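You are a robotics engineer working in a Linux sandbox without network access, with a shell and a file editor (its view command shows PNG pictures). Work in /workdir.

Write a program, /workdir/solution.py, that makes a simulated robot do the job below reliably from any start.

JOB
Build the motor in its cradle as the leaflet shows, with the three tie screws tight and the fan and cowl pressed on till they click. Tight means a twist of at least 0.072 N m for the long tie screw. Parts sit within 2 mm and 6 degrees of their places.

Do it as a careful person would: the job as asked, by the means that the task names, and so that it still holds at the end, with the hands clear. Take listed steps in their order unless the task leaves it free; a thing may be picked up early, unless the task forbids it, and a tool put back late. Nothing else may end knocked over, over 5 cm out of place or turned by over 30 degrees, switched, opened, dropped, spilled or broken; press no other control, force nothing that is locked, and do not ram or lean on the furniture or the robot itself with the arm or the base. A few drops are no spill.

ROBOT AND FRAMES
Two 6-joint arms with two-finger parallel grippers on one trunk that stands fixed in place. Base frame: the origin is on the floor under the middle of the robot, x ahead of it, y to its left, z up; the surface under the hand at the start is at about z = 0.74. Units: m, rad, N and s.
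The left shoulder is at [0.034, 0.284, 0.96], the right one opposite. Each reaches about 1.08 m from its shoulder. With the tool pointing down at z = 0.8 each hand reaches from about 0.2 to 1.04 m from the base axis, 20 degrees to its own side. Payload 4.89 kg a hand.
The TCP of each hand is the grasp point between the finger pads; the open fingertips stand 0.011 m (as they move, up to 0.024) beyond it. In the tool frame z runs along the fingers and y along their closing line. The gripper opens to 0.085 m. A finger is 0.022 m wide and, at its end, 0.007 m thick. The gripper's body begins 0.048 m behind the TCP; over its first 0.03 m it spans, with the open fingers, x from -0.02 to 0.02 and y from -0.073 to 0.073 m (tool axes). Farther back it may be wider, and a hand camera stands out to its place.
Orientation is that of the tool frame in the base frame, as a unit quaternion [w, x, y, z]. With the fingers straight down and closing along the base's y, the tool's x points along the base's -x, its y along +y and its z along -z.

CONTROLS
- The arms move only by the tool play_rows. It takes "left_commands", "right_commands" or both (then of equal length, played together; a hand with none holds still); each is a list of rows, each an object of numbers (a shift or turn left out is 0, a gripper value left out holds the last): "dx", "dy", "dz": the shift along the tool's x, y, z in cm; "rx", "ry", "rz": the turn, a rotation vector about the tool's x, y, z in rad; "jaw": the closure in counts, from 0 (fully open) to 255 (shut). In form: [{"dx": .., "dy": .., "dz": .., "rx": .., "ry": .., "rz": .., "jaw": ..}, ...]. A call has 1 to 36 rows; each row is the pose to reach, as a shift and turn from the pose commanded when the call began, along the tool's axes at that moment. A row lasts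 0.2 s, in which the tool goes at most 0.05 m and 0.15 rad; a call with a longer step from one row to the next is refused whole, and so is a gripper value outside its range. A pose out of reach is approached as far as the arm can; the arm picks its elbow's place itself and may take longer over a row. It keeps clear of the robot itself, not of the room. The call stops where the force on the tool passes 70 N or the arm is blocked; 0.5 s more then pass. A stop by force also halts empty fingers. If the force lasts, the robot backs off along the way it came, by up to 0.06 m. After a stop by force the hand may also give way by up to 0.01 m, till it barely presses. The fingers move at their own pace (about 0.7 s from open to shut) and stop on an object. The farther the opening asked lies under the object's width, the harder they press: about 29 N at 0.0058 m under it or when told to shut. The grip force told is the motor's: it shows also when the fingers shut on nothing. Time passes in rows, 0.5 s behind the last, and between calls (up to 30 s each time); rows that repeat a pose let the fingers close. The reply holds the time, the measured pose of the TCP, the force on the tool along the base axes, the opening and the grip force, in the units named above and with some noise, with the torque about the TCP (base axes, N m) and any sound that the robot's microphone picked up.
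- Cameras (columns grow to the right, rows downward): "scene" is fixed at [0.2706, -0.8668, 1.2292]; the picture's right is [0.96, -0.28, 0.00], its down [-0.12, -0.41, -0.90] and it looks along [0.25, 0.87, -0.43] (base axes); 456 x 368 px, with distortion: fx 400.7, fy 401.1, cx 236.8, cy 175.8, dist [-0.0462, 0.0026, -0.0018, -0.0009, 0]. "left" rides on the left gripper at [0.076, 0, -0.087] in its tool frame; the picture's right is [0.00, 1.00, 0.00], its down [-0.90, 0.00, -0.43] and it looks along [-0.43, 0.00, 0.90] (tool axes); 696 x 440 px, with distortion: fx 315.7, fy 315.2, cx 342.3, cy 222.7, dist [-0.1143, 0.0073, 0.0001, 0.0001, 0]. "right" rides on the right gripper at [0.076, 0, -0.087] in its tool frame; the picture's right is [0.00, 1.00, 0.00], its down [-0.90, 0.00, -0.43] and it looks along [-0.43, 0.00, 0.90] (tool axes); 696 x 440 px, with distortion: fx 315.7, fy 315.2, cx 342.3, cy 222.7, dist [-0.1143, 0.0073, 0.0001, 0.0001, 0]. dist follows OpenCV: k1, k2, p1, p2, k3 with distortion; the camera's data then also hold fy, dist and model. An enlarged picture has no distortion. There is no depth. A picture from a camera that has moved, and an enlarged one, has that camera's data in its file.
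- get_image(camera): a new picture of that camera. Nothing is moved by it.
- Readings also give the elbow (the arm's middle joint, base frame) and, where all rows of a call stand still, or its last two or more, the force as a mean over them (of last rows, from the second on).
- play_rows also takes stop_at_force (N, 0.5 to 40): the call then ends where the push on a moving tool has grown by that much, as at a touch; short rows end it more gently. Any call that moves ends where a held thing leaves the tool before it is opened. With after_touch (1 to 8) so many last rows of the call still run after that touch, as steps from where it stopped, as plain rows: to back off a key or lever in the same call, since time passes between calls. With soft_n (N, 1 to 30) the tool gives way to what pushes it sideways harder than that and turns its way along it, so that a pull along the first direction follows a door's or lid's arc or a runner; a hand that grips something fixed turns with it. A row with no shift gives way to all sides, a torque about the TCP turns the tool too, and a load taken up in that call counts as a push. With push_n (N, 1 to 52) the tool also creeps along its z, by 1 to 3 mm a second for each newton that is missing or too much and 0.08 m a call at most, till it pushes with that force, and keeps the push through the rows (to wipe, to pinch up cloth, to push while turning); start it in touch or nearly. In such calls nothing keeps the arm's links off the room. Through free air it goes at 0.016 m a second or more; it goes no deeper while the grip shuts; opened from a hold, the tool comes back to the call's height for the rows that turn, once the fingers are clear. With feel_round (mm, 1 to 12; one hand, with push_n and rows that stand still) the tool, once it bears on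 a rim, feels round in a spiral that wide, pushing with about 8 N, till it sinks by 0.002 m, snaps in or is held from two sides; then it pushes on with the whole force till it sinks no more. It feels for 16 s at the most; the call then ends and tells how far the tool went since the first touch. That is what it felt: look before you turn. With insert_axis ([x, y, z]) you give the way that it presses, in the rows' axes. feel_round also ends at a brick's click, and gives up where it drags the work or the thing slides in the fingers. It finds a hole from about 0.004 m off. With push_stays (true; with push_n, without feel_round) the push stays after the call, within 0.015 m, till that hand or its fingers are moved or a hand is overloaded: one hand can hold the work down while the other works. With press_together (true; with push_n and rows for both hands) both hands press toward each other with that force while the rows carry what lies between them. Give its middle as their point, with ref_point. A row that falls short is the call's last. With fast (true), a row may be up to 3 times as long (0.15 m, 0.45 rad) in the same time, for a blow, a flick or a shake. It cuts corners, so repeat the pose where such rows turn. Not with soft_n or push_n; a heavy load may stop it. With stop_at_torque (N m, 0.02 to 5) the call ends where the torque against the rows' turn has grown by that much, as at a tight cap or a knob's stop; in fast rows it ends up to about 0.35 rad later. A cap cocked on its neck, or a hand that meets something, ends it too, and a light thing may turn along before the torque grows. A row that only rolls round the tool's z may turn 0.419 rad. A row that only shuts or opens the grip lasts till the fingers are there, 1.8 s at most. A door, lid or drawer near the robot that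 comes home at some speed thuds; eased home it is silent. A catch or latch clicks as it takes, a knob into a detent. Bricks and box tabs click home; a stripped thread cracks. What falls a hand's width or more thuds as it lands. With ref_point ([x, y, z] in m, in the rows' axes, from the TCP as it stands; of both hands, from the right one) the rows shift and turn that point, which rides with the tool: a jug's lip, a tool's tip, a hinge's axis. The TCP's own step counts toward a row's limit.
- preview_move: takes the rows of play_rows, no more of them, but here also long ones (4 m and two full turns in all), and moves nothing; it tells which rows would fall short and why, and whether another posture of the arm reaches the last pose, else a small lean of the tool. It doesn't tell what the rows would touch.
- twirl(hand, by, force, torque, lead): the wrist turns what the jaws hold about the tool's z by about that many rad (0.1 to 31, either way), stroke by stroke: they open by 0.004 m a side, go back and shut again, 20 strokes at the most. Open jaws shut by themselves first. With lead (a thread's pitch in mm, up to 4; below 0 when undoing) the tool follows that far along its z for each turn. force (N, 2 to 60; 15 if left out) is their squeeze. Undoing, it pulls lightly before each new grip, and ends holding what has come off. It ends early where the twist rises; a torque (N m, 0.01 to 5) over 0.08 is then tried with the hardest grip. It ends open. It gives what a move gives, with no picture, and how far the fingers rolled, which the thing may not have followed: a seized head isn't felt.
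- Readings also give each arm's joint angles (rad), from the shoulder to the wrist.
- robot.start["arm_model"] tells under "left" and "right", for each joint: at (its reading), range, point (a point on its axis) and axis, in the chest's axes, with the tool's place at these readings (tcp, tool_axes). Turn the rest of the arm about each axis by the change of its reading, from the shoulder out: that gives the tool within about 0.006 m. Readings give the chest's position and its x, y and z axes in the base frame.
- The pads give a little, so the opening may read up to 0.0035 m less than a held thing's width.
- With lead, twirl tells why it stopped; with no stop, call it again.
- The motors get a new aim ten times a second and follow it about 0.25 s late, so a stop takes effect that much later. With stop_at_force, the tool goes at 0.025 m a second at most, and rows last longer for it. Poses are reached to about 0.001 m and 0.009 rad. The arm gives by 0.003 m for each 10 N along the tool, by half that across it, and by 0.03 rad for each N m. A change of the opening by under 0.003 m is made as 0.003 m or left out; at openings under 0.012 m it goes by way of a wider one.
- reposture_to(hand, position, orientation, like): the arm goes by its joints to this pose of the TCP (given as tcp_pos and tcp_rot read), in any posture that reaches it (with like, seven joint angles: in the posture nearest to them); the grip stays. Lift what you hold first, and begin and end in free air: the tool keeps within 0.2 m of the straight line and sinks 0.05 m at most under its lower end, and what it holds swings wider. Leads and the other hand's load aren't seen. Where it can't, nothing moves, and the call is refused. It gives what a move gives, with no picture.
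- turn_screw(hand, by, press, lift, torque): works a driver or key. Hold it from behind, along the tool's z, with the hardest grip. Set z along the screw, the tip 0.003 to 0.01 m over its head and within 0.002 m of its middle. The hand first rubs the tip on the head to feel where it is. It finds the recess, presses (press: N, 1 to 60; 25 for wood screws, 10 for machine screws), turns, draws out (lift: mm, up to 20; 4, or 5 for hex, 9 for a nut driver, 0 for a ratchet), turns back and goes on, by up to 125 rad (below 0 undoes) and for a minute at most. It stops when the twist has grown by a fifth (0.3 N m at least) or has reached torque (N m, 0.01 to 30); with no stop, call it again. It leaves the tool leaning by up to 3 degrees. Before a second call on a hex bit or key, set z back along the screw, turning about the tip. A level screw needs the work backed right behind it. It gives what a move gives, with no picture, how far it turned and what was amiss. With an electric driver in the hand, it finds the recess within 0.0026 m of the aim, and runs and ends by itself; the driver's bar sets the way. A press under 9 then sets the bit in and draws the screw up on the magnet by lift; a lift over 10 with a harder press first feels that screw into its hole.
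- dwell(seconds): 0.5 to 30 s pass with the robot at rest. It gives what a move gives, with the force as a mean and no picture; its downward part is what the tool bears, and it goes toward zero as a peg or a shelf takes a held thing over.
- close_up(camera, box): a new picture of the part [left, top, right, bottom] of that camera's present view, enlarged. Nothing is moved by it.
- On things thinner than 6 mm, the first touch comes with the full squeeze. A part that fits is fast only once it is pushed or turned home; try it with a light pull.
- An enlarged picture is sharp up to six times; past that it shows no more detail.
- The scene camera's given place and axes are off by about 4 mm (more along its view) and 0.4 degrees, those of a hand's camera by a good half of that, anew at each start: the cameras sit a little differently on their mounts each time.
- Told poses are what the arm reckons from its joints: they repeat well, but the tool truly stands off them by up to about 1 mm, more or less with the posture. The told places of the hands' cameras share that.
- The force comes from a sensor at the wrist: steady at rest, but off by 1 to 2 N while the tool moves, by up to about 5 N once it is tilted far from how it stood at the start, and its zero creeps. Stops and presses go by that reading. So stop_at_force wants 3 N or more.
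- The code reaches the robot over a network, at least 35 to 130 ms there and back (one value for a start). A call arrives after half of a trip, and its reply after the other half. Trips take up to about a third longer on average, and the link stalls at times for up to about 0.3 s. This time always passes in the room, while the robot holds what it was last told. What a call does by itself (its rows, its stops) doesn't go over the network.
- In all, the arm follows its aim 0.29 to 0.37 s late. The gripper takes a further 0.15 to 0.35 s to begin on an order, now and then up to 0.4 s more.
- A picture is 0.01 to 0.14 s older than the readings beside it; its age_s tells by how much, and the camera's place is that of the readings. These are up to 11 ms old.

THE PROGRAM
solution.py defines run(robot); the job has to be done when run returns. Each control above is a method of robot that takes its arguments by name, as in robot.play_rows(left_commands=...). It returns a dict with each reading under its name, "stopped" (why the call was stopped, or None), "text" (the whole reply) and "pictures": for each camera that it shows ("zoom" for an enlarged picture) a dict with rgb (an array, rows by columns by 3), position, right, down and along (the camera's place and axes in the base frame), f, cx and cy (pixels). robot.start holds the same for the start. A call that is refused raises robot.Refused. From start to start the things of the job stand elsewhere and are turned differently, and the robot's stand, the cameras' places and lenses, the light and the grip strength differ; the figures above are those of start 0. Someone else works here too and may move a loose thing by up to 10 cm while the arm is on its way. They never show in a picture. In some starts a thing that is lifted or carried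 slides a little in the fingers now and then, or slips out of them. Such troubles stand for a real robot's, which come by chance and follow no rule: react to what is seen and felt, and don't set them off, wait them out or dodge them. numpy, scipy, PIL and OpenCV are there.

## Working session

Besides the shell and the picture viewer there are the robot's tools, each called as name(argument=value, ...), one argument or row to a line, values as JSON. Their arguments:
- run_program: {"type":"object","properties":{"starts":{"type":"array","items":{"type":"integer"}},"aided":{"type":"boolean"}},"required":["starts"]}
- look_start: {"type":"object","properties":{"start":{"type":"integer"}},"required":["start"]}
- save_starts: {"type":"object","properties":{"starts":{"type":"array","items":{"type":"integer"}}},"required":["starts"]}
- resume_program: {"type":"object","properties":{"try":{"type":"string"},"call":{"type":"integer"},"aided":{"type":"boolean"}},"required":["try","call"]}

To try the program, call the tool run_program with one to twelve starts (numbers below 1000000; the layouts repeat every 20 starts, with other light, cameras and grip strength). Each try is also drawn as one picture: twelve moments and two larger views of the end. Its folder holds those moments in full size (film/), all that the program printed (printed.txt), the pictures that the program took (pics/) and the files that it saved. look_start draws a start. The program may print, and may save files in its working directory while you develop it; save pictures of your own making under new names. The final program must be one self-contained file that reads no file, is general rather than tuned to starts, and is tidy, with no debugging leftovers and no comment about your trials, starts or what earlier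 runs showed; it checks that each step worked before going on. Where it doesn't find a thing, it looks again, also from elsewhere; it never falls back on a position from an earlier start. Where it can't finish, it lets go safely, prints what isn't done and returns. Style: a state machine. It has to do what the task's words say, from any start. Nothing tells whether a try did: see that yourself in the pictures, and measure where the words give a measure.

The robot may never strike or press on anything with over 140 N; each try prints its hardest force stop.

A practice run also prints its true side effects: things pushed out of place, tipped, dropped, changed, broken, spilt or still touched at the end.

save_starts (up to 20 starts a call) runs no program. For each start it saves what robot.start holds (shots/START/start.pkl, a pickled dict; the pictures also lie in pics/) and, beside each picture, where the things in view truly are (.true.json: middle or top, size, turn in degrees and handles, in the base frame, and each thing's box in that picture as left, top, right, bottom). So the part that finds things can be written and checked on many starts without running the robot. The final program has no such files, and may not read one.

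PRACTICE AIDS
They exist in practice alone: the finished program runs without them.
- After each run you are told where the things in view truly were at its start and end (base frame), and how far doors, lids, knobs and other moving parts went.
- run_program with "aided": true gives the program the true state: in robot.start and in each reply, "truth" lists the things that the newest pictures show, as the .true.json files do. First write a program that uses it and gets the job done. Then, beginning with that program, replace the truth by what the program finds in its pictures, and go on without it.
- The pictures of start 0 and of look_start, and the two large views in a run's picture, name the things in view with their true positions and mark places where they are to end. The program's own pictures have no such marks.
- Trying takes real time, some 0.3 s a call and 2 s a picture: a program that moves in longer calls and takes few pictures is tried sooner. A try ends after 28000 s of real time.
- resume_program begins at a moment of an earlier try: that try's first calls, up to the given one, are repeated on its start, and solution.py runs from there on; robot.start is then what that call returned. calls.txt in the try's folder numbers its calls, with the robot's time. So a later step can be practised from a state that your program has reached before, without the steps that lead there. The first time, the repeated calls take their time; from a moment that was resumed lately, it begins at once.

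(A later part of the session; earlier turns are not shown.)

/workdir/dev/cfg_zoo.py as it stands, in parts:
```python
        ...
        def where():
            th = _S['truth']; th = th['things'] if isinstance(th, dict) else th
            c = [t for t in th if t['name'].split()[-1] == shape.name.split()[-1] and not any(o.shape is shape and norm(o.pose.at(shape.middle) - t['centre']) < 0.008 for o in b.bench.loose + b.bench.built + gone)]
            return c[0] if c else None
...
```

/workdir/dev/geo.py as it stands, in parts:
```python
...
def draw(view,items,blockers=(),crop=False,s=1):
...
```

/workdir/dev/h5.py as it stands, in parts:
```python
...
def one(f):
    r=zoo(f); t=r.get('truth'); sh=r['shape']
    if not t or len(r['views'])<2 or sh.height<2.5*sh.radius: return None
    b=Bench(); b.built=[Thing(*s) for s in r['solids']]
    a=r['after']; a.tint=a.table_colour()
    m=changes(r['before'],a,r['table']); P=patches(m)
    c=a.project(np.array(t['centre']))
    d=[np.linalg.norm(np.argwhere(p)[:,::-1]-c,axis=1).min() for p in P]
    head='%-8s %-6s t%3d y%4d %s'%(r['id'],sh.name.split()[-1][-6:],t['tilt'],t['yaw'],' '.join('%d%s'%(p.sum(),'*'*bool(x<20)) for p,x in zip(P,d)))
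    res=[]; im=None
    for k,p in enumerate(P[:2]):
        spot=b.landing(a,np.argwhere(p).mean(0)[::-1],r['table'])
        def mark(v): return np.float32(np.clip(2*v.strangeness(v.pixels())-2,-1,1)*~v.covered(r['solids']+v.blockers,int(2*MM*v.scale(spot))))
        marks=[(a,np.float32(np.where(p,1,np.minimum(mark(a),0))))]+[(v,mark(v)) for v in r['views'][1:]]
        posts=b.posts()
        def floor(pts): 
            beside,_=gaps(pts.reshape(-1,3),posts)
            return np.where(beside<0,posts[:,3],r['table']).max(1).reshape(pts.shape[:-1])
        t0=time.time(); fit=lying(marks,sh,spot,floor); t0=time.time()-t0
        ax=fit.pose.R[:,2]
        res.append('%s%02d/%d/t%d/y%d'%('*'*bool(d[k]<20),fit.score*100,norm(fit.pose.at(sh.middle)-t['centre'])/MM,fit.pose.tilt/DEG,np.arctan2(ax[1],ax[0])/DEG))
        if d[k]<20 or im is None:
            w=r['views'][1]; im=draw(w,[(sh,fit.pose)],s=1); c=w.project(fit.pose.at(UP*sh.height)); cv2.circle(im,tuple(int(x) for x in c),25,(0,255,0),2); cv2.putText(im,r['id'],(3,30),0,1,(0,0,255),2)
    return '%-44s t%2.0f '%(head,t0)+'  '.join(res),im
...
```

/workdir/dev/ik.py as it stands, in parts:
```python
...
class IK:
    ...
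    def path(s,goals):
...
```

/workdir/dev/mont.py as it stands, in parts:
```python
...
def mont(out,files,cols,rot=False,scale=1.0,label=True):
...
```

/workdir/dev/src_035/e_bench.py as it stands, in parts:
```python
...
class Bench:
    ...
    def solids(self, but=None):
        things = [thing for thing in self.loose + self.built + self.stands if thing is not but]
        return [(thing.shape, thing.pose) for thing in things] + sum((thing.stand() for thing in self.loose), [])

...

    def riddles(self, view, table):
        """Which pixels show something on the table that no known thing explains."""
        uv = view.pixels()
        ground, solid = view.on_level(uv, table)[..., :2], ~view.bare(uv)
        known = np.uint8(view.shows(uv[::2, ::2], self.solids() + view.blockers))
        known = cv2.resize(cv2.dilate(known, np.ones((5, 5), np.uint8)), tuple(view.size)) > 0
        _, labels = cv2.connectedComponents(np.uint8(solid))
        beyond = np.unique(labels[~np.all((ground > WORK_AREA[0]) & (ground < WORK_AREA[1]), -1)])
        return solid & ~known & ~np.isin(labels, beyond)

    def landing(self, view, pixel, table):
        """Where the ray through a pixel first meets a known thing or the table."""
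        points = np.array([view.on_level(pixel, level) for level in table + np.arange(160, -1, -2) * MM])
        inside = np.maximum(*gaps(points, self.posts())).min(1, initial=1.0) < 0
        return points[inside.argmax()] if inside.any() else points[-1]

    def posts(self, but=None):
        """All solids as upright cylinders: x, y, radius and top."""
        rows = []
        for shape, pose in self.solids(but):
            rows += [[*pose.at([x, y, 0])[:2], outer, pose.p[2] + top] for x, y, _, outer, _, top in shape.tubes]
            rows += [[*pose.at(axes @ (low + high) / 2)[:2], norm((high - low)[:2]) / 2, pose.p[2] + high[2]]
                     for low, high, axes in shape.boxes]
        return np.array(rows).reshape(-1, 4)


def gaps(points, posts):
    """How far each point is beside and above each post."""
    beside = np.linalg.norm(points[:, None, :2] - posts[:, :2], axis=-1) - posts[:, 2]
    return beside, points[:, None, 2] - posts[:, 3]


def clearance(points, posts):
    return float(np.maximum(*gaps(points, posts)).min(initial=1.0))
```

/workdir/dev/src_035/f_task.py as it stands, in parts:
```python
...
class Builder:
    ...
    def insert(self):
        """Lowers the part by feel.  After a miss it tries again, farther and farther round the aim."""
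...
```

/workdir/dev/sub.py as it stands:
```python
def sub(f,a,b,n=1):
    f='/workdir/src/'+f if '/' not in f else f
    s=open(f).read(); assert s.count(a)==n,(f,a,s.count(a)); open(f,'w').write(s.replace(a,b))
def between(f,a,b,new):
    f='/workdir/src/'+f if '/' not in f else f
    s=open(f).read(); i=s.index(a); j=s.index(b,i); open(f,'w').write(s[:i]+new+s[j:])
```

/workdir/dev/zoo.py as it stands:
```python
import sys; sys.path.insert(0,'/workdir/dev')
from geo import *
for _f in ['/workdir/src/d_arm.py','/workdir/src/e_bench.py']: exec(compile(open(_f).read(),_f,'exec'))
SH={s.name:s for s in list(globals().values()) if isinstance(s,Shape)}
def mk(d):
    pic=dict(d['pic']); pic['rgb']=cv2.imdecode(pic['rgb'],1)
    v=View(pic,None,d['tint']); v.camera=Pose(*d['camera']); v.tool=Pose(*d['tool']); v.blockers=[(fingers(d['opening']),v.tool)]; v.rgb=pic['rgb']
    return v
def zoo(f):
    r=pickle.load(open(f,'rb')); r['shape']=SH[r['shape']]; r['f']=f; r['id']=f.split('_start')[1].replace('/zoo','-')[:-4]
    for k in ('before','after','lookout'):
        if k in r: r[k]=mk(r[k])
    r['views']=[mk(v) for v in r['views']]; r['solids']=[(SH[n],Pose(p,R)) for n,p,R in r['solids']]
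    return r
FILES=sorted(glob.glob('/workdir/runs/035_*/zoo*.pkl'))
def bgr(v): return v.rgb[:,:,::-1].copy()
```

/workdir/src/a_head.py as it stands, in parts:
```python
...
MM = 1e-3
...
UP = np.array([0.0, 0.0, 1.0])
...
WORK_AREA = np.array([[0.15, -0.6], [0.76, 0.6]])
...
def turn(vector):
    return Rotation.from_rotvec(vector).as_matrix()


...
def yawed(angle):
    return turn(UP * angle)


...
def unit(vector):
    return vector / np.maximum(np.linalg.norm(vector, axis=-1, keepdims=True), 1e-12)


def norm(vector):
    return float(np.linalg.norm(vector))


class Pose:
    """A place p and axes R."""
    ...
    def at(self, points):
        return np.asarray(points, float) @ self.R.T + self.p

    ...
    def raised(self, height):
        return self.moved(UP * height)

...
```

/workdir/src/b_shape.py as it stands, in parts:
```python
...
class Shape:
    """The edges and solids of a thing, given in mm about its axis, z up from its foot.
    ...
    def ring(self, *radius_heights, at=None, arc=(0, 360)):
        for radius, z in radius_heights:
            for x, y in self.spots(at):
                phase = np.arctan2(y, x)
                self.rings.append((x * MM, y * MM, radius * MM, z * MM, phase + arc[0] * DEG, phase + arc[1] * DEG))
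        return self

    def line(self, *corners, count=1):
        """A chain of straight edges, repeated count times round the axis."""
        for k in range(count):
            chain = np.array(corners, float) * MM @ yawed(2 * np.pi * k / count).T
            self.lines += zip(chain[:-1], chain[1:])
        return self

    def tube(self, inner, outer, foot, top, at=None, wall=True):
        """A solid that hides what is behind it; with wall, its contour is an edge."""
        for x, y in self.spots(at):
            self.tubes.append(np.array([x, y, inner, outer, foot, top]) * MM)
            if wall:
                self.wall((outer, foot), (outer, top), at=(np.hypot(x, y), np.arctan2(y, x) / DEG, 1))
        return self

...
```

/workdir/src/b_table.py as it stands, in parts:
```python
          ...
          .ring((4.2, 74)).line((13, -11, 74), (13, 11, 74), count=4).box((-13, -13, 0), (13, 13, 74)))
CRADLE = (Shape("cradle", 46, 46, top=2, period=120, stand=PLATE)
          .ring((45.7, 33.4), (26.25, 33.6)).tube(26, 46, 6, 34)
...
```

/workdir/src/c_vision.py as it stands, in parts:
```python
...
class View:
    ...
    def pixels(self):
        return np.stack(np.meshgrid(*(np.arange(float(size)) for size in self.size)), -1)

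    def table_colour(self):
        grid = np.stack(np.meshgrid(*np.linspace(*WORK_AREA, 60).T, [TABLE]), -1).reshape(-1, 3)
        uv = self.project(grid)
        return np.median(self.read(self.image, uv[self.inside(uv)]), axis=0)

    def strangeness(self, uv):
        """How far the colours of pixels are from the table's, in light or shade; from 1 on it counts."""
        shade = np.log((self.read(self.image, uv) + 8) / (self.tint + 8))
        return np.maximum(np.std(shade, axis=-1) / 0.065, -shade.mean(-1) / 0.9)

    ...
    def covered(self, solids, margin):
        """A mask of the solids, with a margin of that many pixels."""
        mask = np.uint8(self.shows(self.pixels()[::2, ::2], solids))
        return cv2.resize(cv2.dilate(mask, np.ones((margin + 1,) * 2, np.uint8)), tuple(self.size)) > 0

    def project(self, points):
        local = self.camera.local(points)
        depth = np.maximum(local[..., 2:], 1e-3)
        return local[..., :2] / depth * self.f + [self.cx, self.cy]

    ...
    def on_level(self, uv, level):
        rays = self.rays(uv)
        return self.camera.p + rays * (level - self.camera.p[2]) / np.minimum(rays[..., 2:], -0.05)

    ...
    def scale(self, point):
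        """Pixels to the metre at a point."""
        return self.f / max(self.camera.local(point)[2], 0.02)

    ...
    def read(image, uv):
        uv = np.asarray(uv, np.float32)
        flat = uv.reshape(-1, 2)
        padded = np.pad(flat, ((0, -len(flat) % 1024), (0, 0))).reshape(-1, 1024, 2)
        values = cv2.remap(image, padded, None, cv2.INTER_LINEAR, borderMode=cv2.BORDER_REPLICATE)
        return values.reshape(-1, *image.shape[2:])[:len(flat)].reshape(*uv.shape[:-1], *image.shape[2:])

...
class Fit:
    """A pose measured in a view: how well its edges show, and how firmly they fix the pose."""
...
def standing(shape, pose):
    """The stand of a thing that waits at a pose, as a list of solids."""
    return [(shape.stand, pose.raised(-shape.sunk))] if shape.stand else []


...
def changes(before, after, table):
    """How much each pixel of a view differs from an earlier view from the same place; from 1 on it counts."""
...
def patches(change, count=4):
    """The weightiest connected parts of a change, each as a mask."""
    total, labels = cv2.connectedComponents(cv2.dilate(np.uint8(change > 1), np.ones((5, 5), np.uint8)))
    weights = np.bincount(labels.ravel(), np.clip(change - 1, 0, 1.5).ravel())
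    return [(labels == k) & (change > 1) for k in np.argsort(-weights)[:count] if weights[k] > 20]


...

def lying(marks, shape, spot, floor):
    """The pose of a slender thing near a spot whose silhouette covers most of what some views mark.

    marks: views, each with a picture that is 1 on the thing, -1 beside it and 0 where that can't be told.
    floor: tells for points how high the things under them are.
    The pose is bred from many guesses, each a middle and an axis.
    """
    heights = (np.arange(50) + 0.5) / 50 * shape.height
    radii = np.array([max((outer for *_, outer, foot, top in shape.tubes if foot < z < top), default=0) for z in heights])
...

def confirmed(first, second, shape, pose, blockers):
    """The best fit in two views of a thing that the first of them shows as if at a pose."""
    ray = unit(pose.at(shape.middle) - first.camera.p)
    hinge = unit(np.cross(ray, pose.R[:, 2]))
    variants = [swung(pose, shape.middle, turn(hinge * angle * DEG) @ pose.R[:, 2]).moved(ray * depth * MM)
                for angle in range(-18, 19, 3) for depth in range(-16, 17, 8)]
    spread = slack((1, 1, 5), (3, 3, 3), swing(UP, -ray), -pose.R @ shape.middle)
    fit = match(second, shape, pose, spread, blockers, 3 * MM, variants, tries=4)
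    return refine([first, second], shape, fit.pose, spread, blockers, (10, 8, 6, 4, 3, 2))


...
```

View /workdir/v/a.jpg

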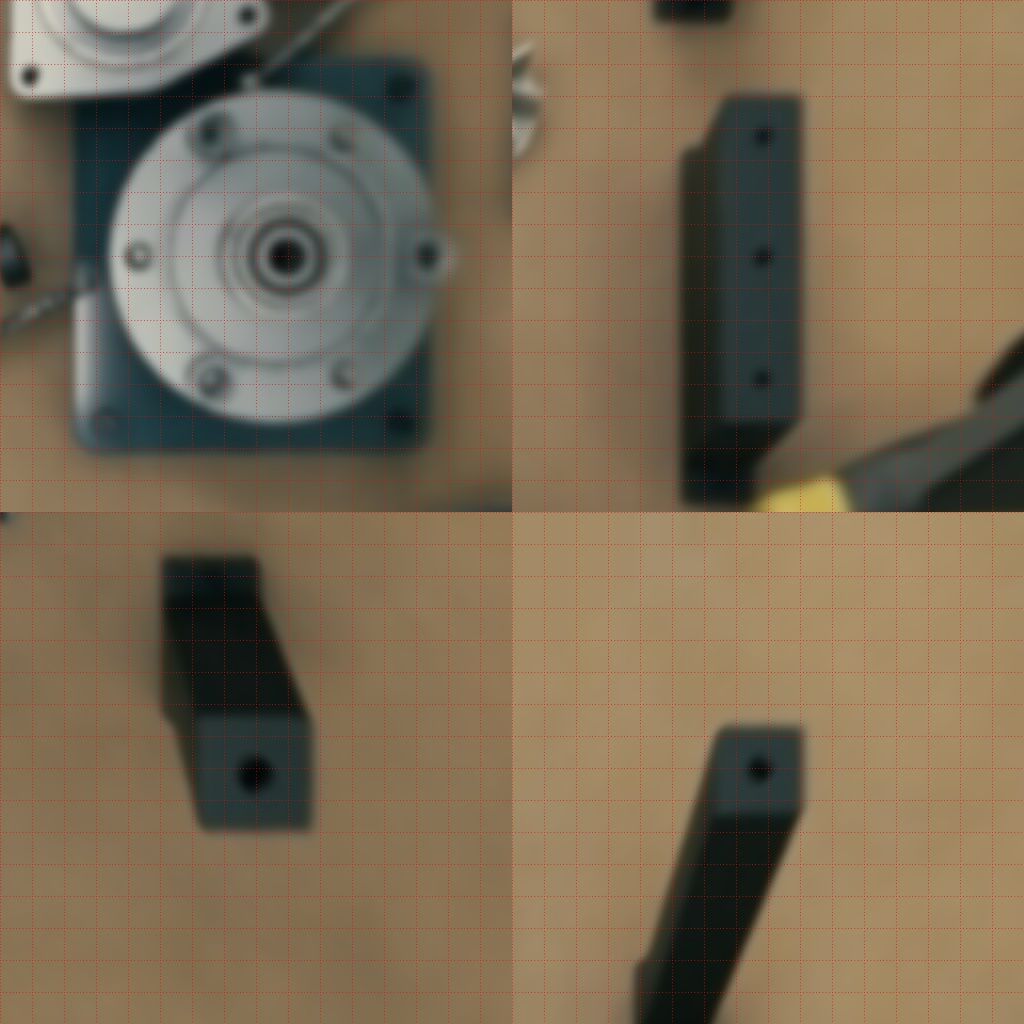

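```bash
cd /workdir/dev; cat sub.py; cat > /tmp/e1.py <<'E'
import sys; sys.path.insert(0,'/workdir/dev')
from sub import *
E
OMP_NUM_THREADS=1 timeout 550 python3 h5.py -06 -07 -08
```

```text
def sub(f,a,b,n=1):
    f='/workdir/src/'+f if '/' not in f else f
    s=open(f).read(); assert s.count(a)==n,(f,a,s.count(a)); open(f,'w').write(s.replace(a,b))
def between(f,a,b,new):
    f='/workdir/src/'+f if '/' not in f else f
    s=open(f).read(); i=s.index(a); j=s.index(b,i); open(f,'w').write(s[:i]+new+s[j:])
1001-06  screw  t 88 y-159 401* 127 243 132  t 2 *89/5/t90/y101  27/88/t58/y-107
1001-07  screw  t 47 y-108 221* 208 119      t 2 *74/30/t88/y-15  44/15/t109/y-93
1001-08  screw  t 88 y  23 379* 83           t 2 *85/1/t89/y110  16/67/t108/y94
1002-06  screw  t 88 y  11 323* 79           t 2 *88/1/t87/y101  06/160/t59/y-72
1002-07  screw  t 95 y  50 648* 134 58 57    t 2 *89/1/t94/y152  11/274/t162/y-49
1002-08  screw  t 80 y-138 408* 116 23 69    t 2 *85/3/t87/y131  10/106/t14/y144
1003-06  screw  t 96 y -64 273* 101 74 35    t 2 *83/0/t94/y22  07/173/t50/y-74
1003-07  screw  t 16 y -54 152 101 99 112    t 2 12/218/t162/y-45  13/1200/t81/y36
1003-08  screw  t 86 y-144 282* 121 75 95    t 2 *74/20/t86/y-8  10/126/t91/y123
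1004-06  screw  t 88 y 171 308* 122 90       t 2 *17/92/t139/y-80  12/114/t88/y109
1004-07  screw  t  0 y -90 477 284 163 120   t 2 31/153/t92/y-48  31/572/t58/y79
1004-08  screw  t 88 y  42 511* 128 109 78   t 2 *61/43/t88/y42  11/202/t161/y-47
1005-06  screw  t 88 y  21 327* 83 105       t 2 *92/2/t88/y113  09/110/t63/y-109
1005-07  screw  t 93 y  96 435* 129 96 129   t 2 *87/23/t87/y103  23/62/t114/y88
1005-08  screw  t 90 y-116 525* 132 79 94    t 2 *59/2/t84/y150  11/167/t63/y121
1006-06  screw  t 96 y-152 137 118* 39       t 2 11/163/t19/y132  *63/1/t81/y129
1006-07  screw  t 99 y-124 308* 125          t 2 *66/5/t86/y-39  10/196/t91/y119
1006-08  screw  t 88 y-137 520 313* 96 92    t 2 33/520/t88/y-88  *71/1/t88/y129
```

View /workdir/v/a.jpg

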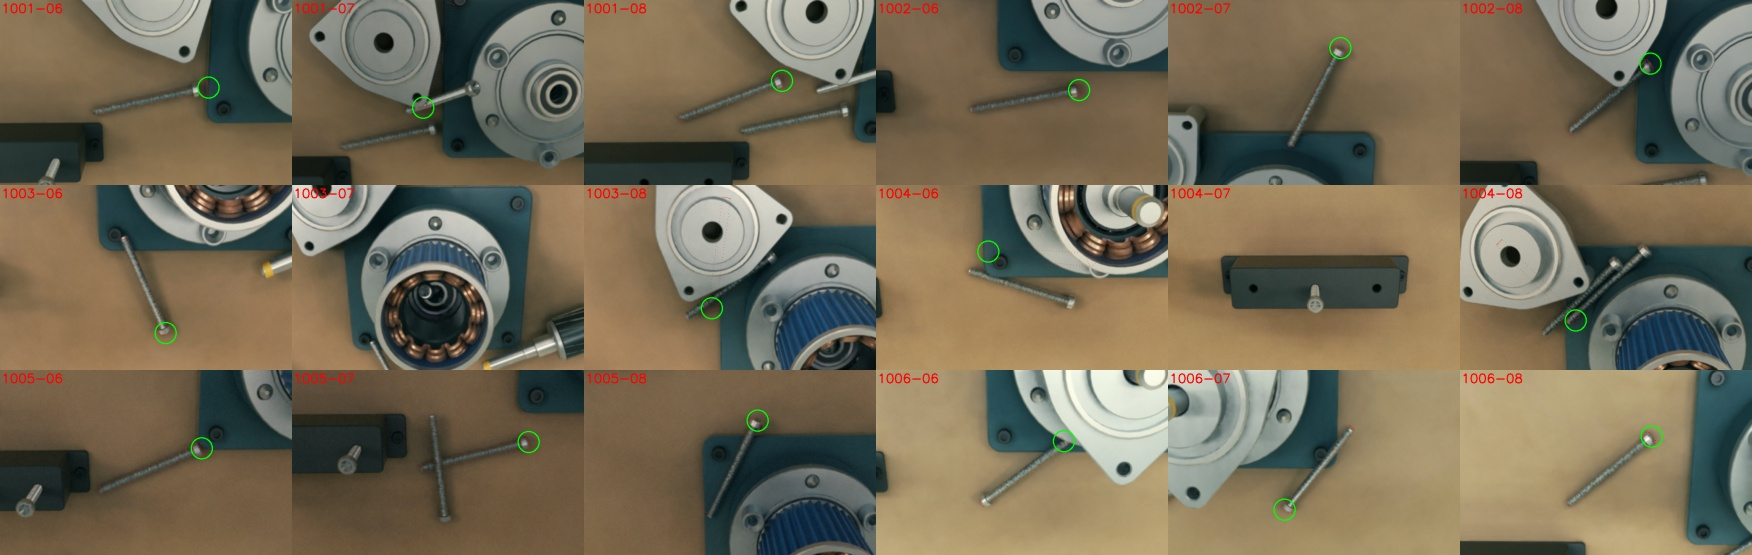

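```bash
cd /workdir/dev; cat > /tmp/e1.py <<'E'
import sys; sys.path.insert(0,'/workdir/dev')
from sub import *
between('b_table.py','PLATE = ','CRADLE = ','''PLATE = (Shape("cradle's plate", 80, 6)
         .box((-56, -61, 0), (56, 61, 6)).tube(0, 5, 6, 10, at=(69, 48, 2)).tube(0, 5, 6, 10, at=(69, 132, 2)))
STAND = Shape("rotor stand", 26, 42).box((-17, -17, 0), (17, 17, 42)).box((-15, -29, 0), (15, 29, 4))
RACK = Shape("screw rack", 22, 36).box((-13, -13, 0), (13, 13, 36)).box((-12, -25, 0), (12, 25, 4))
HOLDER = (Shape("screwdriver holder", 19, 74, sure=0.3)
          .ring((4.2, 74)).line((13, -11, 74), (13, 11, 74), count=4)
          .box((-13, -13, 0), (13, 13, 74)).box((-12, -25, 0), (12, 25, 4)))
''')
sub('c_vision.py',"return [(shape.stand, pose.raised(-shape.sunk))] if shape.stand else []","return [(shape.stand, Pose(pose.p - UP * shape.sunk))] if shape.stand else []")
between('c_vision.py','def lying(','def confirmed(','''def lying(marks, shape, spots, floor):
    """The pose of a slender thing near one of some spots whose silhouette is most like what some views mark.

    marks: views, each with a picture that is 1 on the thing, -1 beside it and 0 where that can't be told.
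    floor: tells for points how high the things under them are.
    The pose is bred from many guesses, each a middle and an axis.
    """
    heights = (np.arange(50) + 0.5) / 50 * shape.height
    radii = np.array([max([outer for *_, outer, foot, top in shape.tubes if foot < z < top] + [0]) for z in heights])
    along, across = heights - shape.height / 2, np.outer(radii, [-1, -0.7, -0.35, 0, 0.35, 0.7, 1])
    across[:, [0, -1]] += [-1.6 * MM, 1.6 * MM]
    weights = np.outer(radii / radii.sum(), [-0.15, 0.14, 0.14, 0.14, 0.14, 0.14, -0.15])

    def worth(middles, axes):
        spines = middles[:, None] + along[:, None] * axes[:, None]
        sunk = floor(spines[:, 2::5]) + radii[2::5] - spines[:, 2::5, 2]
        total = -np.abs(sunk.max(1)) / 0.15
        for view, mark in marks:
            sides = np.cross(axes, unit(middles - view.camera.p))
            points = spines[:, :, None] + across[..., None] * unit(sides)[:, None, None]
            alike = np.sum(view.read(np.pad(mark[1:-1, 1:-1], 1), view.project(points)) * weights, axis=(1, 2))
            total += alike * np.linalg.norm(sides, axis=1) / len(marks)
        return total

    chance, count = np.random.default_rng(0), 6000
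    axes = unit(chance.normal(size=(count, 3)) * [1, 1, 0.2])
    middles = np.resize(spots, (count, 3)) + UP * chance.uniform(0, 0.02, (count, 1))
    middles += axes * chance.uniform(-0.4, 0.4, (count, 1)) * shape.height
    for spread in np.geomspace(0.1, 0.003, 24):
        best = np.tile(np.argsort(middles[:, 2] / 0.6 - worth(middles, axes))[:40], 25)
        steps = chance.normal(size=(3, len(best), 3)) * spread * (np.arange(len(best)) >= 40)[:, None]
        middles = middles[best] + (steps[0] * 0.3 + axes[best] * steps[1, :, :1]) * shape.height
        axes = unit(axes[best] + steps[2]) * np.where(np.arange(len(best)) < 850, 1, -1)[:, None]
    pose = Pose(middles[0], yawed(np.arctan2(axes[0, 1], axes[0, 0])) @ turn([0, np.arccos(axes[0, 2]), 0]))
    return Fit(pose * Pose(-shape.middle), worth(middles[:1], axes[:1])[0])


''')
between('e_bench.py','    def riddles(','def clearance(','''    def riddles(self, view, table):
        """How much each pixel shows something on the table that no known thing explains; from 1 on it counts."""
        uv = view.pixels()
        ground, strange = view.on_level(uv, table)[..., :2], view.strangeness(uv) / 1.4
        _, labels = cv2.connectedComponents(np.uint8(strange > 1))
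        beyond = np.unique(labels[~np.all((ground > WORK_AREA[0]) & (ground < WORK_AREA[1]), -1)])
        return strange * ~np.isin(labels, beyond) * ~view.covered(self.solids() + view.blockers, 6)

    def floor(self, points, table):
        """How high the table or the known things are under the points."""
        posts = self.posts()
        beside = gaps(points.reshape(-1, 3), posts)[0]
        return np.where(beside < 0, posts[:, -1], table).max(1).reshape(points.shape[:-1])

    def landing(self, view, pixel, table):
        """Where the ray through a pixel first meets a known thing or the table."""
        points = np.array([view.on_level(pixel, level) for level in table + np.arange(160, -1, -2) * MM])
        return points[np.argmax(points[:, 2] < self.floor(points, table) + 1 * MM)]

    def posts(self, but=None):
        """All solids as upright prisms with round corners: x, y, yaw, two half widths, rounding and top."""
        rows = []
        for shape, pose in self.solids(but):
            rows += [[*pose.at([x, y, 0])[:2], 0, 0, 0, outer, pose.p[2] + top] for x, y, _, outer, _, top in shape.tubes]
            for low, high, axes in shape.boxes:
                box = pose * Pose(axes @ (low + high) / 2, axes)
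                rows.append([*box.p[:2], box.yaw, *(high - low)[:2] / 2, 0, pose.p[2] + high[2]])
        return np.array(rows).reshape(-1, 7)


def gaps(points, posts):
    """How far each point is beside and above each post."""
    x, y, yaw, length, width, rounding, top = posts.T
    offset = (points[:, :1] - x + 1j * (points[:, 1:2] - y)) * np.exp(-1j * yaw)
    along, across = np.abs(offset.real) - length, np.abs(offset.imag) - width
    beside = np.hypot(np.maximum(along, 0), np.maximum(across, 0)) + np.minimum(np.maximum(along, across), 0)
    return beside - rounding, points[:, 2:] - top


''')
E
python3 /tmp/e1.py; python3 - <<'E'
s=open('/workdir/dev/h5.py').read()
a=s.index('        posts=b.posts()'); b=s.index('        t0=time.time(); fit=lying')
s=s[:a]+"        floor=lambda pts: b.floor(pts,r['table']); spots=[spot,a.on_level(np.argwhere(p).mean(0)[::-1],r['table'])]\n"+s[b:].replace('lying(marks,sh,spot,floor)','lying(marks,sh,spots,floor)')
open('/workdir/dev/h5.py','w').write(s)
E
OMP_NUM_THREADS=1 timeout 550 python3 h5.py
```

```text
1001-09  driver t173 y-120 2704* 465 254 203 t 2 *67/9/t82/y59  10/426/t85/y-89
1002-09  driver t101 y 158 1499* 231 174 100 t 2 *53/3/t84/y-19  25/73/t85/y-145
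1003-09  driver t 84 y -57 3453* 402 188 26  t 2 *33/99/t87/y0  29/105/t111/y-115
1004-09  driver t  0 y -86 1195* 214 145 56  t 2 *66/6/t82/y94  02/476/t85/y108
1005-09  driver t  0 y -94 5073* 170 91 71   t 2 *68/14/t79/y86  02/480/t85/y110
1006-09  driver t101 y-142 2269* 212 103 90  t 2 *69/4/t83/y40  03/320/t85/y109
1001-03  rotor  t 90 y 151 3024* 628 144 74  t 2 *76/3/t90/y-118  08/227/t100/y128
1002-03  rotor  t 90 y  89 3022* 2439 677 27 t 2 *73/2/t90/y179  14/177/t99/y-103
1003-03  rotor  t 90 y-158 1740* 659 82      t 2 *71/3/t87/y-68  10/223/t82/y-169
1001-06  screw  t 88 y-159 401* 127 243 132  t 2 *70/1/t87/y102  11/100/t74/y-95
1001-07  screw  t 47 y-108 221* 208 119      t 2 *35/32/t88/y0  05/72/t69/y22
1001-08  screw  t 88 y  23 379* 83           t 2 *69/2/t90/y110  05/119/t88/y-98
1002-06  screw  t 88 y  11 323* 79           t 2 *76/1/t85/y101  05/190/t88/y-98
1002-07  screw  t 95 y  50 648* 134 58 57    t 2 *60/1/t94/y152  07/295/t88/y107
1002-08  screw  t 80 y-138 408* 116 23 69    t 2 *50/1/t82/y131  07/117/t88/y105
1003-06  screw  t 96 y -64 273* 101 74 35    t 2 *63/0/t94/y22  05/204/t87/y-81
1003-07  screw  t 16 y -54 152 101 99 112    t 2 08/242/t88/y105  06/1200/t79/y45
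1003-08  screw  t 86 y-144 282* 121 75 95    t 2 *36/21/t88/y0  07/178/t88/y90
1004-06  screw  t 88 y 171 308* 122 90       t 2 *08/27/t101/y26  08/169/t88/y97
1004-07  screw  t  0 y -90 477 284 163 120   t 2 17/151/t86/y131  15/559/t75/y67
1004-08  screw  t 88 y  42 511* 128 109 78   t 2 *27/61/t95/y84  07/222/t88/y106
1005-06  screw  t 88 y  21 327* 83 105       t 2 *72/1/t88/y112  05/148/t88/y-99
1005-07  screw  t 93 y  96 435* 129 96 129   t 2 *70/23/t87/y103  09/96/t101/y93
1005-08  screw  t 90 y-116 525* 132 79 94    t 2 *24/1/t88/y151  08/203/t87/y93
1006-06  screw  t 96 y-152 137 118* 39       t 2 07/210/t88/y-89  *53/0/t95/y-52
1006-07  screw  t 99 y-124 308* 125          t 2 *45/1/t94/y-37  08/229/t88/y108
1006-08  screw  t 88 y-137 520 313* 96 92    t 2 17/505/t81/y-76  *67/1/t88/y130
```

```bash
cd /workdir/dev; cat > /tmp/e1.py <<'E'
import sys; sys.path.insert(0,'/workdir/dev')
from sub import *
sub('c_vision.py',"        best = np.tile(np.argsort(middles[:, 2] / 0.6 - worth(middles, axes))[:40], 25)\n","        best = np.tile(np.argsort((middles + axes * balance)[:, 2] / 0.4 - worth(middles, axes))[:40], 25)\n")
sub('c_vision.py',"    across[:, [0, -1]] += [-1.6 * MM, 1.6 * MM]\n","    across[:, [0, -1]] += [-1.6 * MM, 1.6 * MM]\n    balance = np.average(along, weights=radii ** 2)\n")
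E
python3 /tmp/e1.py; cat > /tmp/q.py <<'E'
import sys; sys.path.insert(0,'/workdir/dev')
from zoo import *
ims=[]
for f in ('1004/zoo06','1005/zoo08','1003/zoo09'):
    r=zoo('/workdir/runs/035_start%s.pkl'%f); a=r['after']; a.tint=a.table_colour(); c=np.array(r['truth']['centre'])
    m=changes(r['before'],a,r['table']); p=patches(m)[0]
    def mark(v): return np.float32(np.clip(2*v.strangeness(v.pixels())-2,-1,1)*~v.covered(r['solids']+v.blockers,int(2*MM*v.scale(c))))
    u,v=a.project(c).astype(int); cr=lambda im:cv2.resize(im[max(v-55,0):v+55,u-87:u+87],(696,440),interpolation=cv2.INTER_NEAREST)
    g=lambda m:np.repeat(np.uint8(m*127+128)[...,None],3,2)
    ims+=[cr(bgr(a)),cr(g(np.where(p,1,np.minimum(mark(a),0))))]
    for w in r['views'][1:]: ims+=[bgr(w),g(mark(w))]
mont('/workdir/v/a.jpg',ims,6,scale=0.42)
E
python3 /tmp/q.py; OMP_NUM_THREADS=1 timeout 550 python3 h5.py -09 -03 1004-06; python3 /tmp/q.py
```

```text
1001-09  driver t173 y-120 2704* 465 254 203 t 2 *67/8/t82/y59  10/422/t87/y-84
1002-09  driver t101 y 158 1499* 231 174 100 t 2 *53/14/t86/y-19  25/73/t86/y-145
1003-09  driver t 84 y -57 3453* 402 188 26  t 2 *33/98/t90/y1  29/105/t113/y-115
1004-09  driver t  0 y -86 1195* 214 145 56  t 2 *65/16/t84/y93  04/372/t89/y-75
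1005-09  driver t  0 y -94 5073* 170 91 71   t 2 *68/14/t79/y87  02/474/t89/y111
1006-09  driver t101 y-142 2269* 212 103 90  t 2 *69/4/t83/y40  04/315/t89/y109
1001-03  rotor  t 90 y 151 3024* 628 144 74  t 2 *76/3/t90/y-118  10/225/t87/y-26
1002-03  rotor  t 90 y  89 3022* 2439 677 27 t 2 *73/2/t90/y179  14/178/t96/y-105
1003-03  rotor  t 90 y-158 1740* 659 82      t 2 *71/3/t87/y-68  10/227/t94/y-9
1004-06  screw  t 88 y 171 308* 122 90       t 2 *08/27/t100/y26  08/169/t88/y97
```

View /workdir/v/a.jpg

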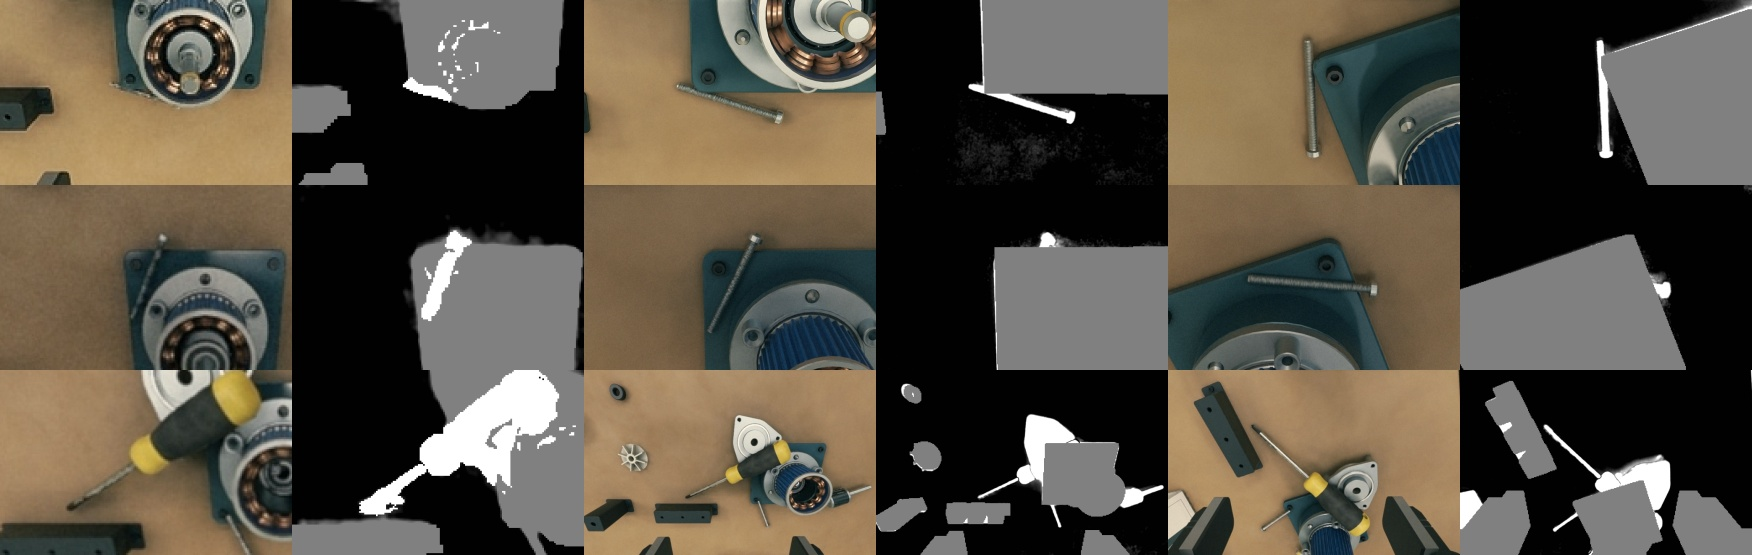

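```bash
cd /workdir/dev; cat > /tmp/e1.py <<'E'
import sys; sys.path.insert(0,'/workdir/dev')
from sub import *
sub('c_vision.py','''def lying(marks, shape, spots, floor):
    """The pose of a slender thing near one of some spots whose silhouette is most like what some views mark.
''','''def lying(marks, shape, levels, floor):
    """The pose of a slender thing, at about one of the levels, whose silhouette is most like what some views mark.
''')
sub('c_vision.py','''    middles = np.resize(spots, (count, 3)) + UP * chance.uniform(0, 0.02, (count, 1))
    middles += axes * chance.uniform(-0.4, 0.4, (count, 1)) * shape.height
''','''    spots = np.vstack([view.on_level(chance.choice(np.argwhere(mark >= mark.max()), 200)[:, ::-1], level)
                       for view, mark in marks for level in levels])
    middles = np.resize(spots, (count, 3)) + UP * chance.uniform(0, 1.3 * shape.radius, (count, 1))
    middles += axes * chance.uniform(-0.4, 0.4, (count, 1)) * shape.height
''')
sub('/workdir/dev/h5.py',"spots=[spot,a.on_level(np.argwhere(p).mean(0)[::-1],r['table'])]","spots=[spot[2],r['table']]")
sub('/workdir/dev/h5.py',"w=r['views'][1]; im=draw(w,[(sh,fit.pose)],s=1)","w=r['views'][2]; im=draw(w,[(sh,fit.pose)],s=2); im=cv2.resize(im,None,fx=.5,fy=.5,interpolation=cv2.INTER_AREA)")
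E
python3 /tmp/e1.py;  OMP_NUM_THREADS=1 timeout 550 python3 h5.py -06 -07 -08; OMP_NUM_THREADS=1 timeout 550 python3 h5.py -09
```

```text
1001-06  screw  t 88 y-159 401* 127 243 132  t 2 *70/1/t86/y102  58/2/t86/y102
1001-07  screw  t 47 y-108 221* 208 119      t 2 *57/50/t88/y102  57/50/t88/y102
1001-08  screw  t 88 y  23 379* 83           t 2 *69/2/t90/y110  58/1/t87/y110
1002-06  screw  t 88 y  11 323* 79           t 2 *76/1/t86/y101  60/1/t87/y101
1002-07  screw  t 95 y  50 648* 134 58 57    t 2 *60/1/t94/y152  47/1/t93/y153
1002-08  screw  t 80 y-138 408* 116 23 69    t 2 *50/2/t82/y131  29/40/t88/y0
1003-06  screw  t 96 y -64 273* 101 74 35    t 2 *63/1/t94/y22  50/0/t94/y22
1003-07  screw  t 16 y -54 152 101 99 112    t 2 24/100/t88/y-73  24/100/t88/y-73
1003-08  screw  t 86 y-144 282* 121 75 95    t 2 *36/21/t88/y0  31/23/t88/y0
1004-06  screw  t 88 y 171 308* 122 90       t 2 *62/1/t88/y72  52/0/t88/y72
1004-07  screw  t  0 y -90 477 284 163 120   t 2 16/152/t91/y-45  17/482/t88/y93
1004-08  screw  t 88 y  42 511* 128 109 78   t 2 *34/31/t88/y-179  31/32/t88/y0
1005-06  screw  t 88 y  21 327* 83 105       t 2 *72/1/t88/y112  58/1/t88/y112
1005-07  screw  t 93 y  96 435* 129 96 129   t 2 *70/23/t87/y103  55/23/t87/y103
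1005-08  screw  t 90 y-116 525* 132 79 94    t 2 *24/1/t88/y151  12/30/t88/y0
1006-06  screw  t 96 y-152 137 118* 39       t 2 42/0/t95/y-51  *53/0/t95/y-52
1006-07  screw  t 99 y-124 308* 125          t 2 *45/1/t94/y-37  30/1/t97/y-37
1006-08  screw  t 88 y-137 520 313* 96 92    t 2 52/1/t88/y130  *67/2/t88/y129
1001-09  driver t173 y-120 2704* 465 254 203 t 2 *66/8/t82/y59  50/8/t83/y59
1002-09  driver t101 y 158 1499* 231 174 100 t 2 *53/14/t86/y-19  49/3/t84/y-19
1003-09  driver t 84 y -57 3453* 402 188 26  t 2 *33/97/t93/y1  29/114/t89/y-111
1004-09  driver t  0 y -86 1195* 214 145 56  t 2 *64/16/t86/y93  45/99/t85/y83
1005-09  driver t  0 y -94 5073* 170 91 71   t 2 *68/14/t79/y87  41/131/t85/y93
1006-09  driver t101 y-142 2269* 212 103 90  t 2 *69/4/t83/y40  52/3/t85/y41
```

View /workdir/v/a.jpg

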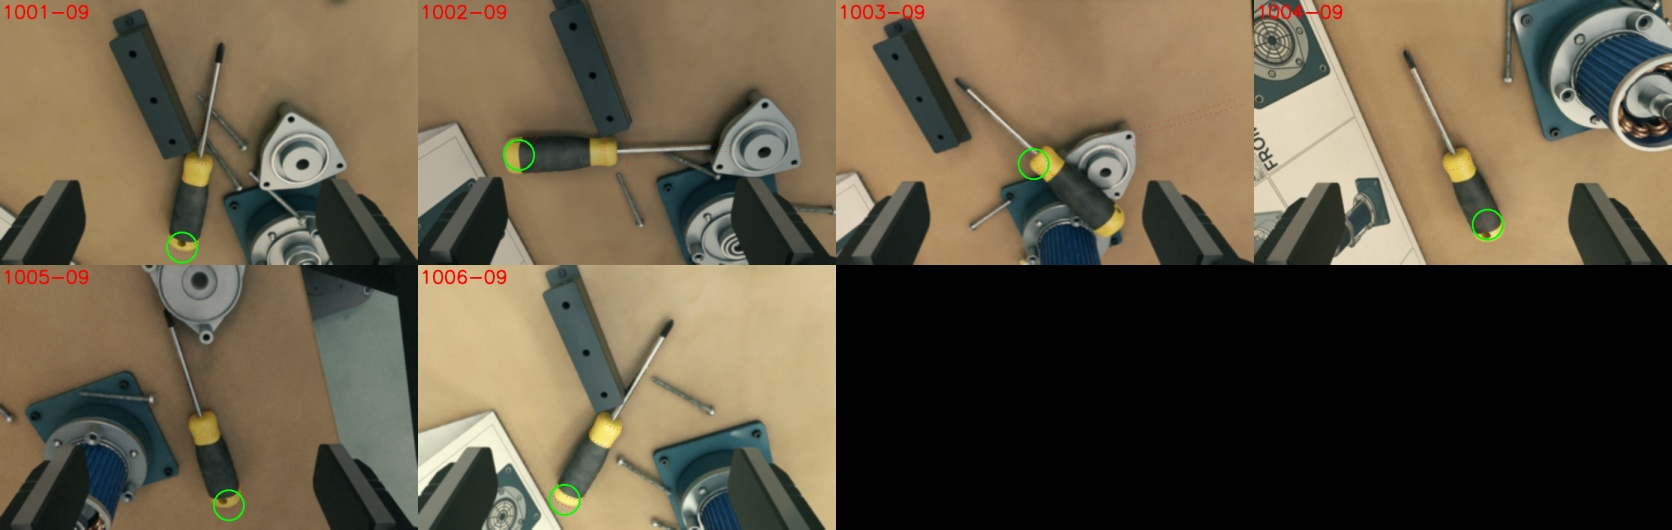

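```bash
cd /workdir/dev; cat > /tmp/e1.py <<'E'
import sys; sys.path.insert(0,'/workdir/dev')
from sub import *
between('c_vision.py','    heights = (np.arange(50) + 0.5)','    chance, count','''    heights = (np.arange(50) + 0.5) / 50 * shape.height
    radii = np.array([max([outer for *_, outer, foot, top in shape.tubes if foot < z < top] + [MM]) for z in heights])
    along, across = heights - shape.height / 2, np.outer(radii, [-1.15, -0.7, -0.35, 0, 0.35, 0.7, 1.15])
    balance, weights = np.average(along, weights=radii ** 2), np.outer(radii / radii.sum(), [-1, 1, 1, 1, 1, 1, -1]) / 7
    across[:, [0, -1]] += [-1.3 * MM, 1.3 * MM]                  # the outermost samples are to fall beside it,
    along[[0, -1]] *= 1.09                                       # and the first and last ones beyond its ends
    weights[[0, -1]] = -0.006

    def worth(middles, axes):
        spines = middles[:, None] + along[:, None] * axes[:, None]
        sunk = floor(spines[:, 2::5]) + radii[2::5] - spines[:, 2::5, 2]
        total = -np.abs(sunk.max(1)) / 0.15
        for view, mark in marks:
            sides = np.cross(axes, unit(middles - view.camera.p))
            points = spines[:, :, None] + across[..., None] * unit(sides)[:, None, None]
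            alike = np.sum(view.read(np.pad(mark[1:-1, 1:-1], 1), view.project(points)) * weights, axis=(1, 2))
            total += alike * np.linalg.norm(sides, axis=1) / len(marks)
        return total

''')
E
python3 /tmp/e1.py;  OMP_NUM_THREADS=1 timeout 550 python3 h5.py | cut -c1-72
```

```text
1001-09  driver t173 y-120 2704* 465 254 203 t 2 *79/5/t84/y60  63/3/t85
1002-09  driver t101 y 158 1499* 231 174 100 t 2 *59/3/t86/y-19  54/4/t8
1003-09  driver t 84 y -57 3453* 402 188 26  t 2 *41/37/t86/y-168  38/11
1004-09  driver t  0 y -86 1195* 214 145 56  t 2 *79/4/t86/y93  45/98/t8
1005-09  driver t  0 y -94 5073* 170 91 71   t 2 *77/2/t82/y87  61/4/t85
1006-09  driver t101 y-142 2269* 212 103 90  t 2 *80/3/t84/y40  63/5/t85
1001-03  rotor  t 90 y 151 3024* 628 144 74  t 2 *87/0/t88/y-119  71/2/t
1002-03  rotor  t 90 y  89 3022* 2439 677 27 t 2 *84/0/t90/y179  67/0/t9
1003-03  rotor  t 90 y-158 1740* 659 82      t 2 *84/2/t88/y-68  66/1/t8
1001-06  screw  t 88 y-159 401* 127 243 132  t 3 *70/2/t85/y103  59/2/t8
1001-07  screw  t 47 y-108 221* 208 119      t 2 *56/49/t89/y102  57/49/
1001-08  screw  t 88 y  23 379* 83           t 2 *72/2/t91/y109  61/2/t8
1002-06  screw  t 88 y  11 323* 79           t 2 *80/2/t86/y101  64/1/t8
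1002-07  screw  t 95 y  50 648* 134 58 57    t 2 *63/2/t93/y153  50/2/t9
1002-08  screw  t 80 y-138 408* 116 23 69    t 2 *54/3/t93/y-50  42/1/t8
1003-06  screw  t 96 y -64 273* 101 74 35    t 2 *66/1/t93/y22  53/1/t94
1003-07  screw  t 16 y -54 152 101 99 112    t 2 24/99/t94/y-70  25/100/
1003-08  screw  t 86 y-144 282* 121 75 95    t 2 *34/19/t88/y179  30/20/
1004-06  screw  t 88 y 171 308* 122 90       t 3 *66/1/t88/y72  57/1/t88
1004-07  screw  t  0 y -90 477 284 163 120   t 2 18/150/t86/y132  16/483
1004-08  screw  t 88 y  42 511* 128 109 78   t 3 *35/49/t94/y159  35/49/
1005-06  screw  t 88 y  21 327* 83 105       t 3 *71/1/t88/y112  58/1/t8
1005-07  screw  t 93 y  96 435* 129 96 129   t 2 *73/1/t88/y6  59/0/t92/
1005-08  screw  t 90 y-116 525* 132 79 94    t 2 *27/2/t89/y150  15/20/t
1006-06  screw  t 96 y-152 137 118* 39       t 3 45/0/t94/y-52  *56/1/t9
1006-07  screw  t 99 y-124 308* 125          t 3 *49/1/t87/y141  35/1/t9
1006-08  screw  t 88 y-137 520 313* 96 92    t 2 57/2/t88/y129  *71/2/t8
```

```bash
cd /workdir/dev; cat > /tmp/e1.py <<'E'
import sys; sys.path.insert(0,'/workdir/dev')
from sub import *
between('c_vision.py','    heights = (np.arange(50) + 0.5)','    def worth','''    heights = np.r_[-0.04, np.linspace(0.01, 0.98, 48), 1.04] * shape.height
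    radii = np.array([max([tube[3] for tube in shape.tubes if tube[4] < z < tube[5]] + [2 * MM]) for z in heights])
    along, across = heights - shape.height / 2, np.outer(radii, [-1.15, -0.8, -0.4, 0, 0.4, 0.8, 1.15])
    balance, weights = np.average(along, weights=radii ** 2), np.outer(radii / radii.sum(), [-1, 1, 1, 1, 1, 1, -1]) / 7
    across[:, [0, -1]] += [-1.2 * MM, 1.2 * MM]                  # the outermost samples are to fall beside it,
    weights[[0, -1]] = -0.005                                    # and the first and last ones beyond its ends

''')
E
python3 /tmp/e1.py;  OMP_NUM_THREADS=1 timeout 550 python3 h5.py | cut -c1-92; grep -h -A3 "== grip tie screw" ../runs/035_start10/log.txt | grep -o "w[0-9.]* g[0-9]*" | tr '\n' ' '; grep -h -B2 "== carry\|== aim_driver" ../runs/035_start10*/log.txt | grep -o "w[0-9.]* g[0-9]*" | sort | uniq -c | tr '\n' ' '
```

```text
1001-09  driver t173 y-120 2704* 465 254 203 t 2 *79/3/t84/y60  63/3/t84/y60
1002-09  driver t101 y 158 1499* 231 174 100 t 3 *60/3/t86/y-19  56/3/t86/y-19
1003-09  driver t 84 y -57 3453* 402 188 26  t 2 *40/46/t87/y-158  34/112/t89/y-110
1004-09  driver t  0 y -86 1195* 214 145 56  t 2 *76/2/t87/y93  44/96/t85/y-91
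1005-09  driver t  0 y -94 5073* 170 91 71   t 3 *76/3/t84/y86  41/131/t85/y94
1006-09  driver t101 y-142 2269* 212 103 90  t 2 *81/3/t84/y40  64/3/t84/y41
1001-03  rotor  t 90 y 151 3024* 628 144 74  t 2 *84/1/t90/y-118  69/1/t90/y-118
1002-03  rotor  t 90 y  89 3022* 2439 677 27 t 2 *82/1/t90/y179  65/1/t90/y179
1003-03  rotor  t 90 y-158 1740* 659 82      t 2 *81/2/t88/y-67  64/2/t88/y-67
1001-06  screw  t 88 y-159 401* 127 243 132  t 2 *65/1/t87/y102  54/0/t88/y102
1001-07  screw  t 47 y-108 221* 208 119      t 2 *52/50/t88/y102  53/48/t89/y102
1001-08  screw  t 88 y  23 379* 83           t 2 *66/1/t88/y110  55/1/t87/y110
1002-06  screw  t 88 y  11 323* 79           t 3 *73/1/t87/y101  58/1/t88/y100
1002-07  screw  t 95 y  50 648* 134 58 57    t 2 *58/2/t93/y153  45/2/t94/y153
1002-08  screw  t 80 y-138 408* 116 23 69    t 3 *50/0/t82/y132  29/38/t88/y-1
1003-06  screw  t 96 y -64 273* 101 74 35    t 2 *61/1/t94/y22  49/1/t95/y22
1003-07  screw  t 16 y -54 152 101 99 112    t 2 23/101/t90/y-72  25/100/t93/y-71
1003-08  screw  t 86 y-144 282* 121 75 95    t 2 *35/20/t88/y0  30/20/t88/y0
1004-06  screw  t 88 y 171 308* 122 90       t 2 *59/1/t88/y72  50/1/t88/y72
1004-07  screw  t  0 y -90 477 284 163 120   t 2 18/152/t93/y-50  16/482/t88/y93
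1004-08  screw  t 88 y  42 511* 128 109 78   t 2 *34/49/t87/y-19  34/49/t87/y-19
1005-06  screw  t 88 y  21 327* 83 105       t 2 *64/1/t88/y112  51/1/t88/y113
1005-07  screw  t 93 y  96 435* 129 96 129   t 2 *70/0/t89/y6  55/0/t91/y6
1005-08  screw  t 90 y-116 525* 132 79 94    t 3 *27/2/t88/y150  08/202/t88/y93
1006-06  screw  t 96 y-152 137 118* 39       t 2 38/0/t94/y-52  *48/0/t93/y-53
1006-07  screw  t 99 y-124 308* 125          t 2 *45/1/t88/y141  30/1/t96/y-37
1006-08  screw  t 88 y-137 520 313* 96 92    t 2 50/1/t88/y130  *62/2/t89/y129
w22.4 g0 w22.4 g0 w8.8 g25 w22.7 g0 w22.7 g0 w8.8 g26 w23.2 g0 w23.2 g0 w8.8 g26       1 w19.2 g4       1 w25.5 g35       1 w25.6 g22       1 w25.6 g23       1 w25.7 g28       1 w25.7 g36       1 w25.9 g34       1 w25.9 g39       1 w26.0 g35       1 w26.1 g36       3 w29.1 g26       4 w29.6 g26       1 w32.7 g29       1 w32.7 g33       1 w32.8 g22       1 w32.8 g33       1 w32.8 g34       1 w32.8 g36       1 w32.9 g32       1 w33.6 g20       1 w33.9 g29       1 w42.9 g18       1 w57.9 g21       1 w57.9 g24       1 w57.9 g31       1 w57.9 g34       1 w58.1 g30       1 w58.1 g32       1 w8.7 g36       1 w8.8 g25       3 w8.8 g26       1 w8.8 g40       1 w8.9 g37 
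```

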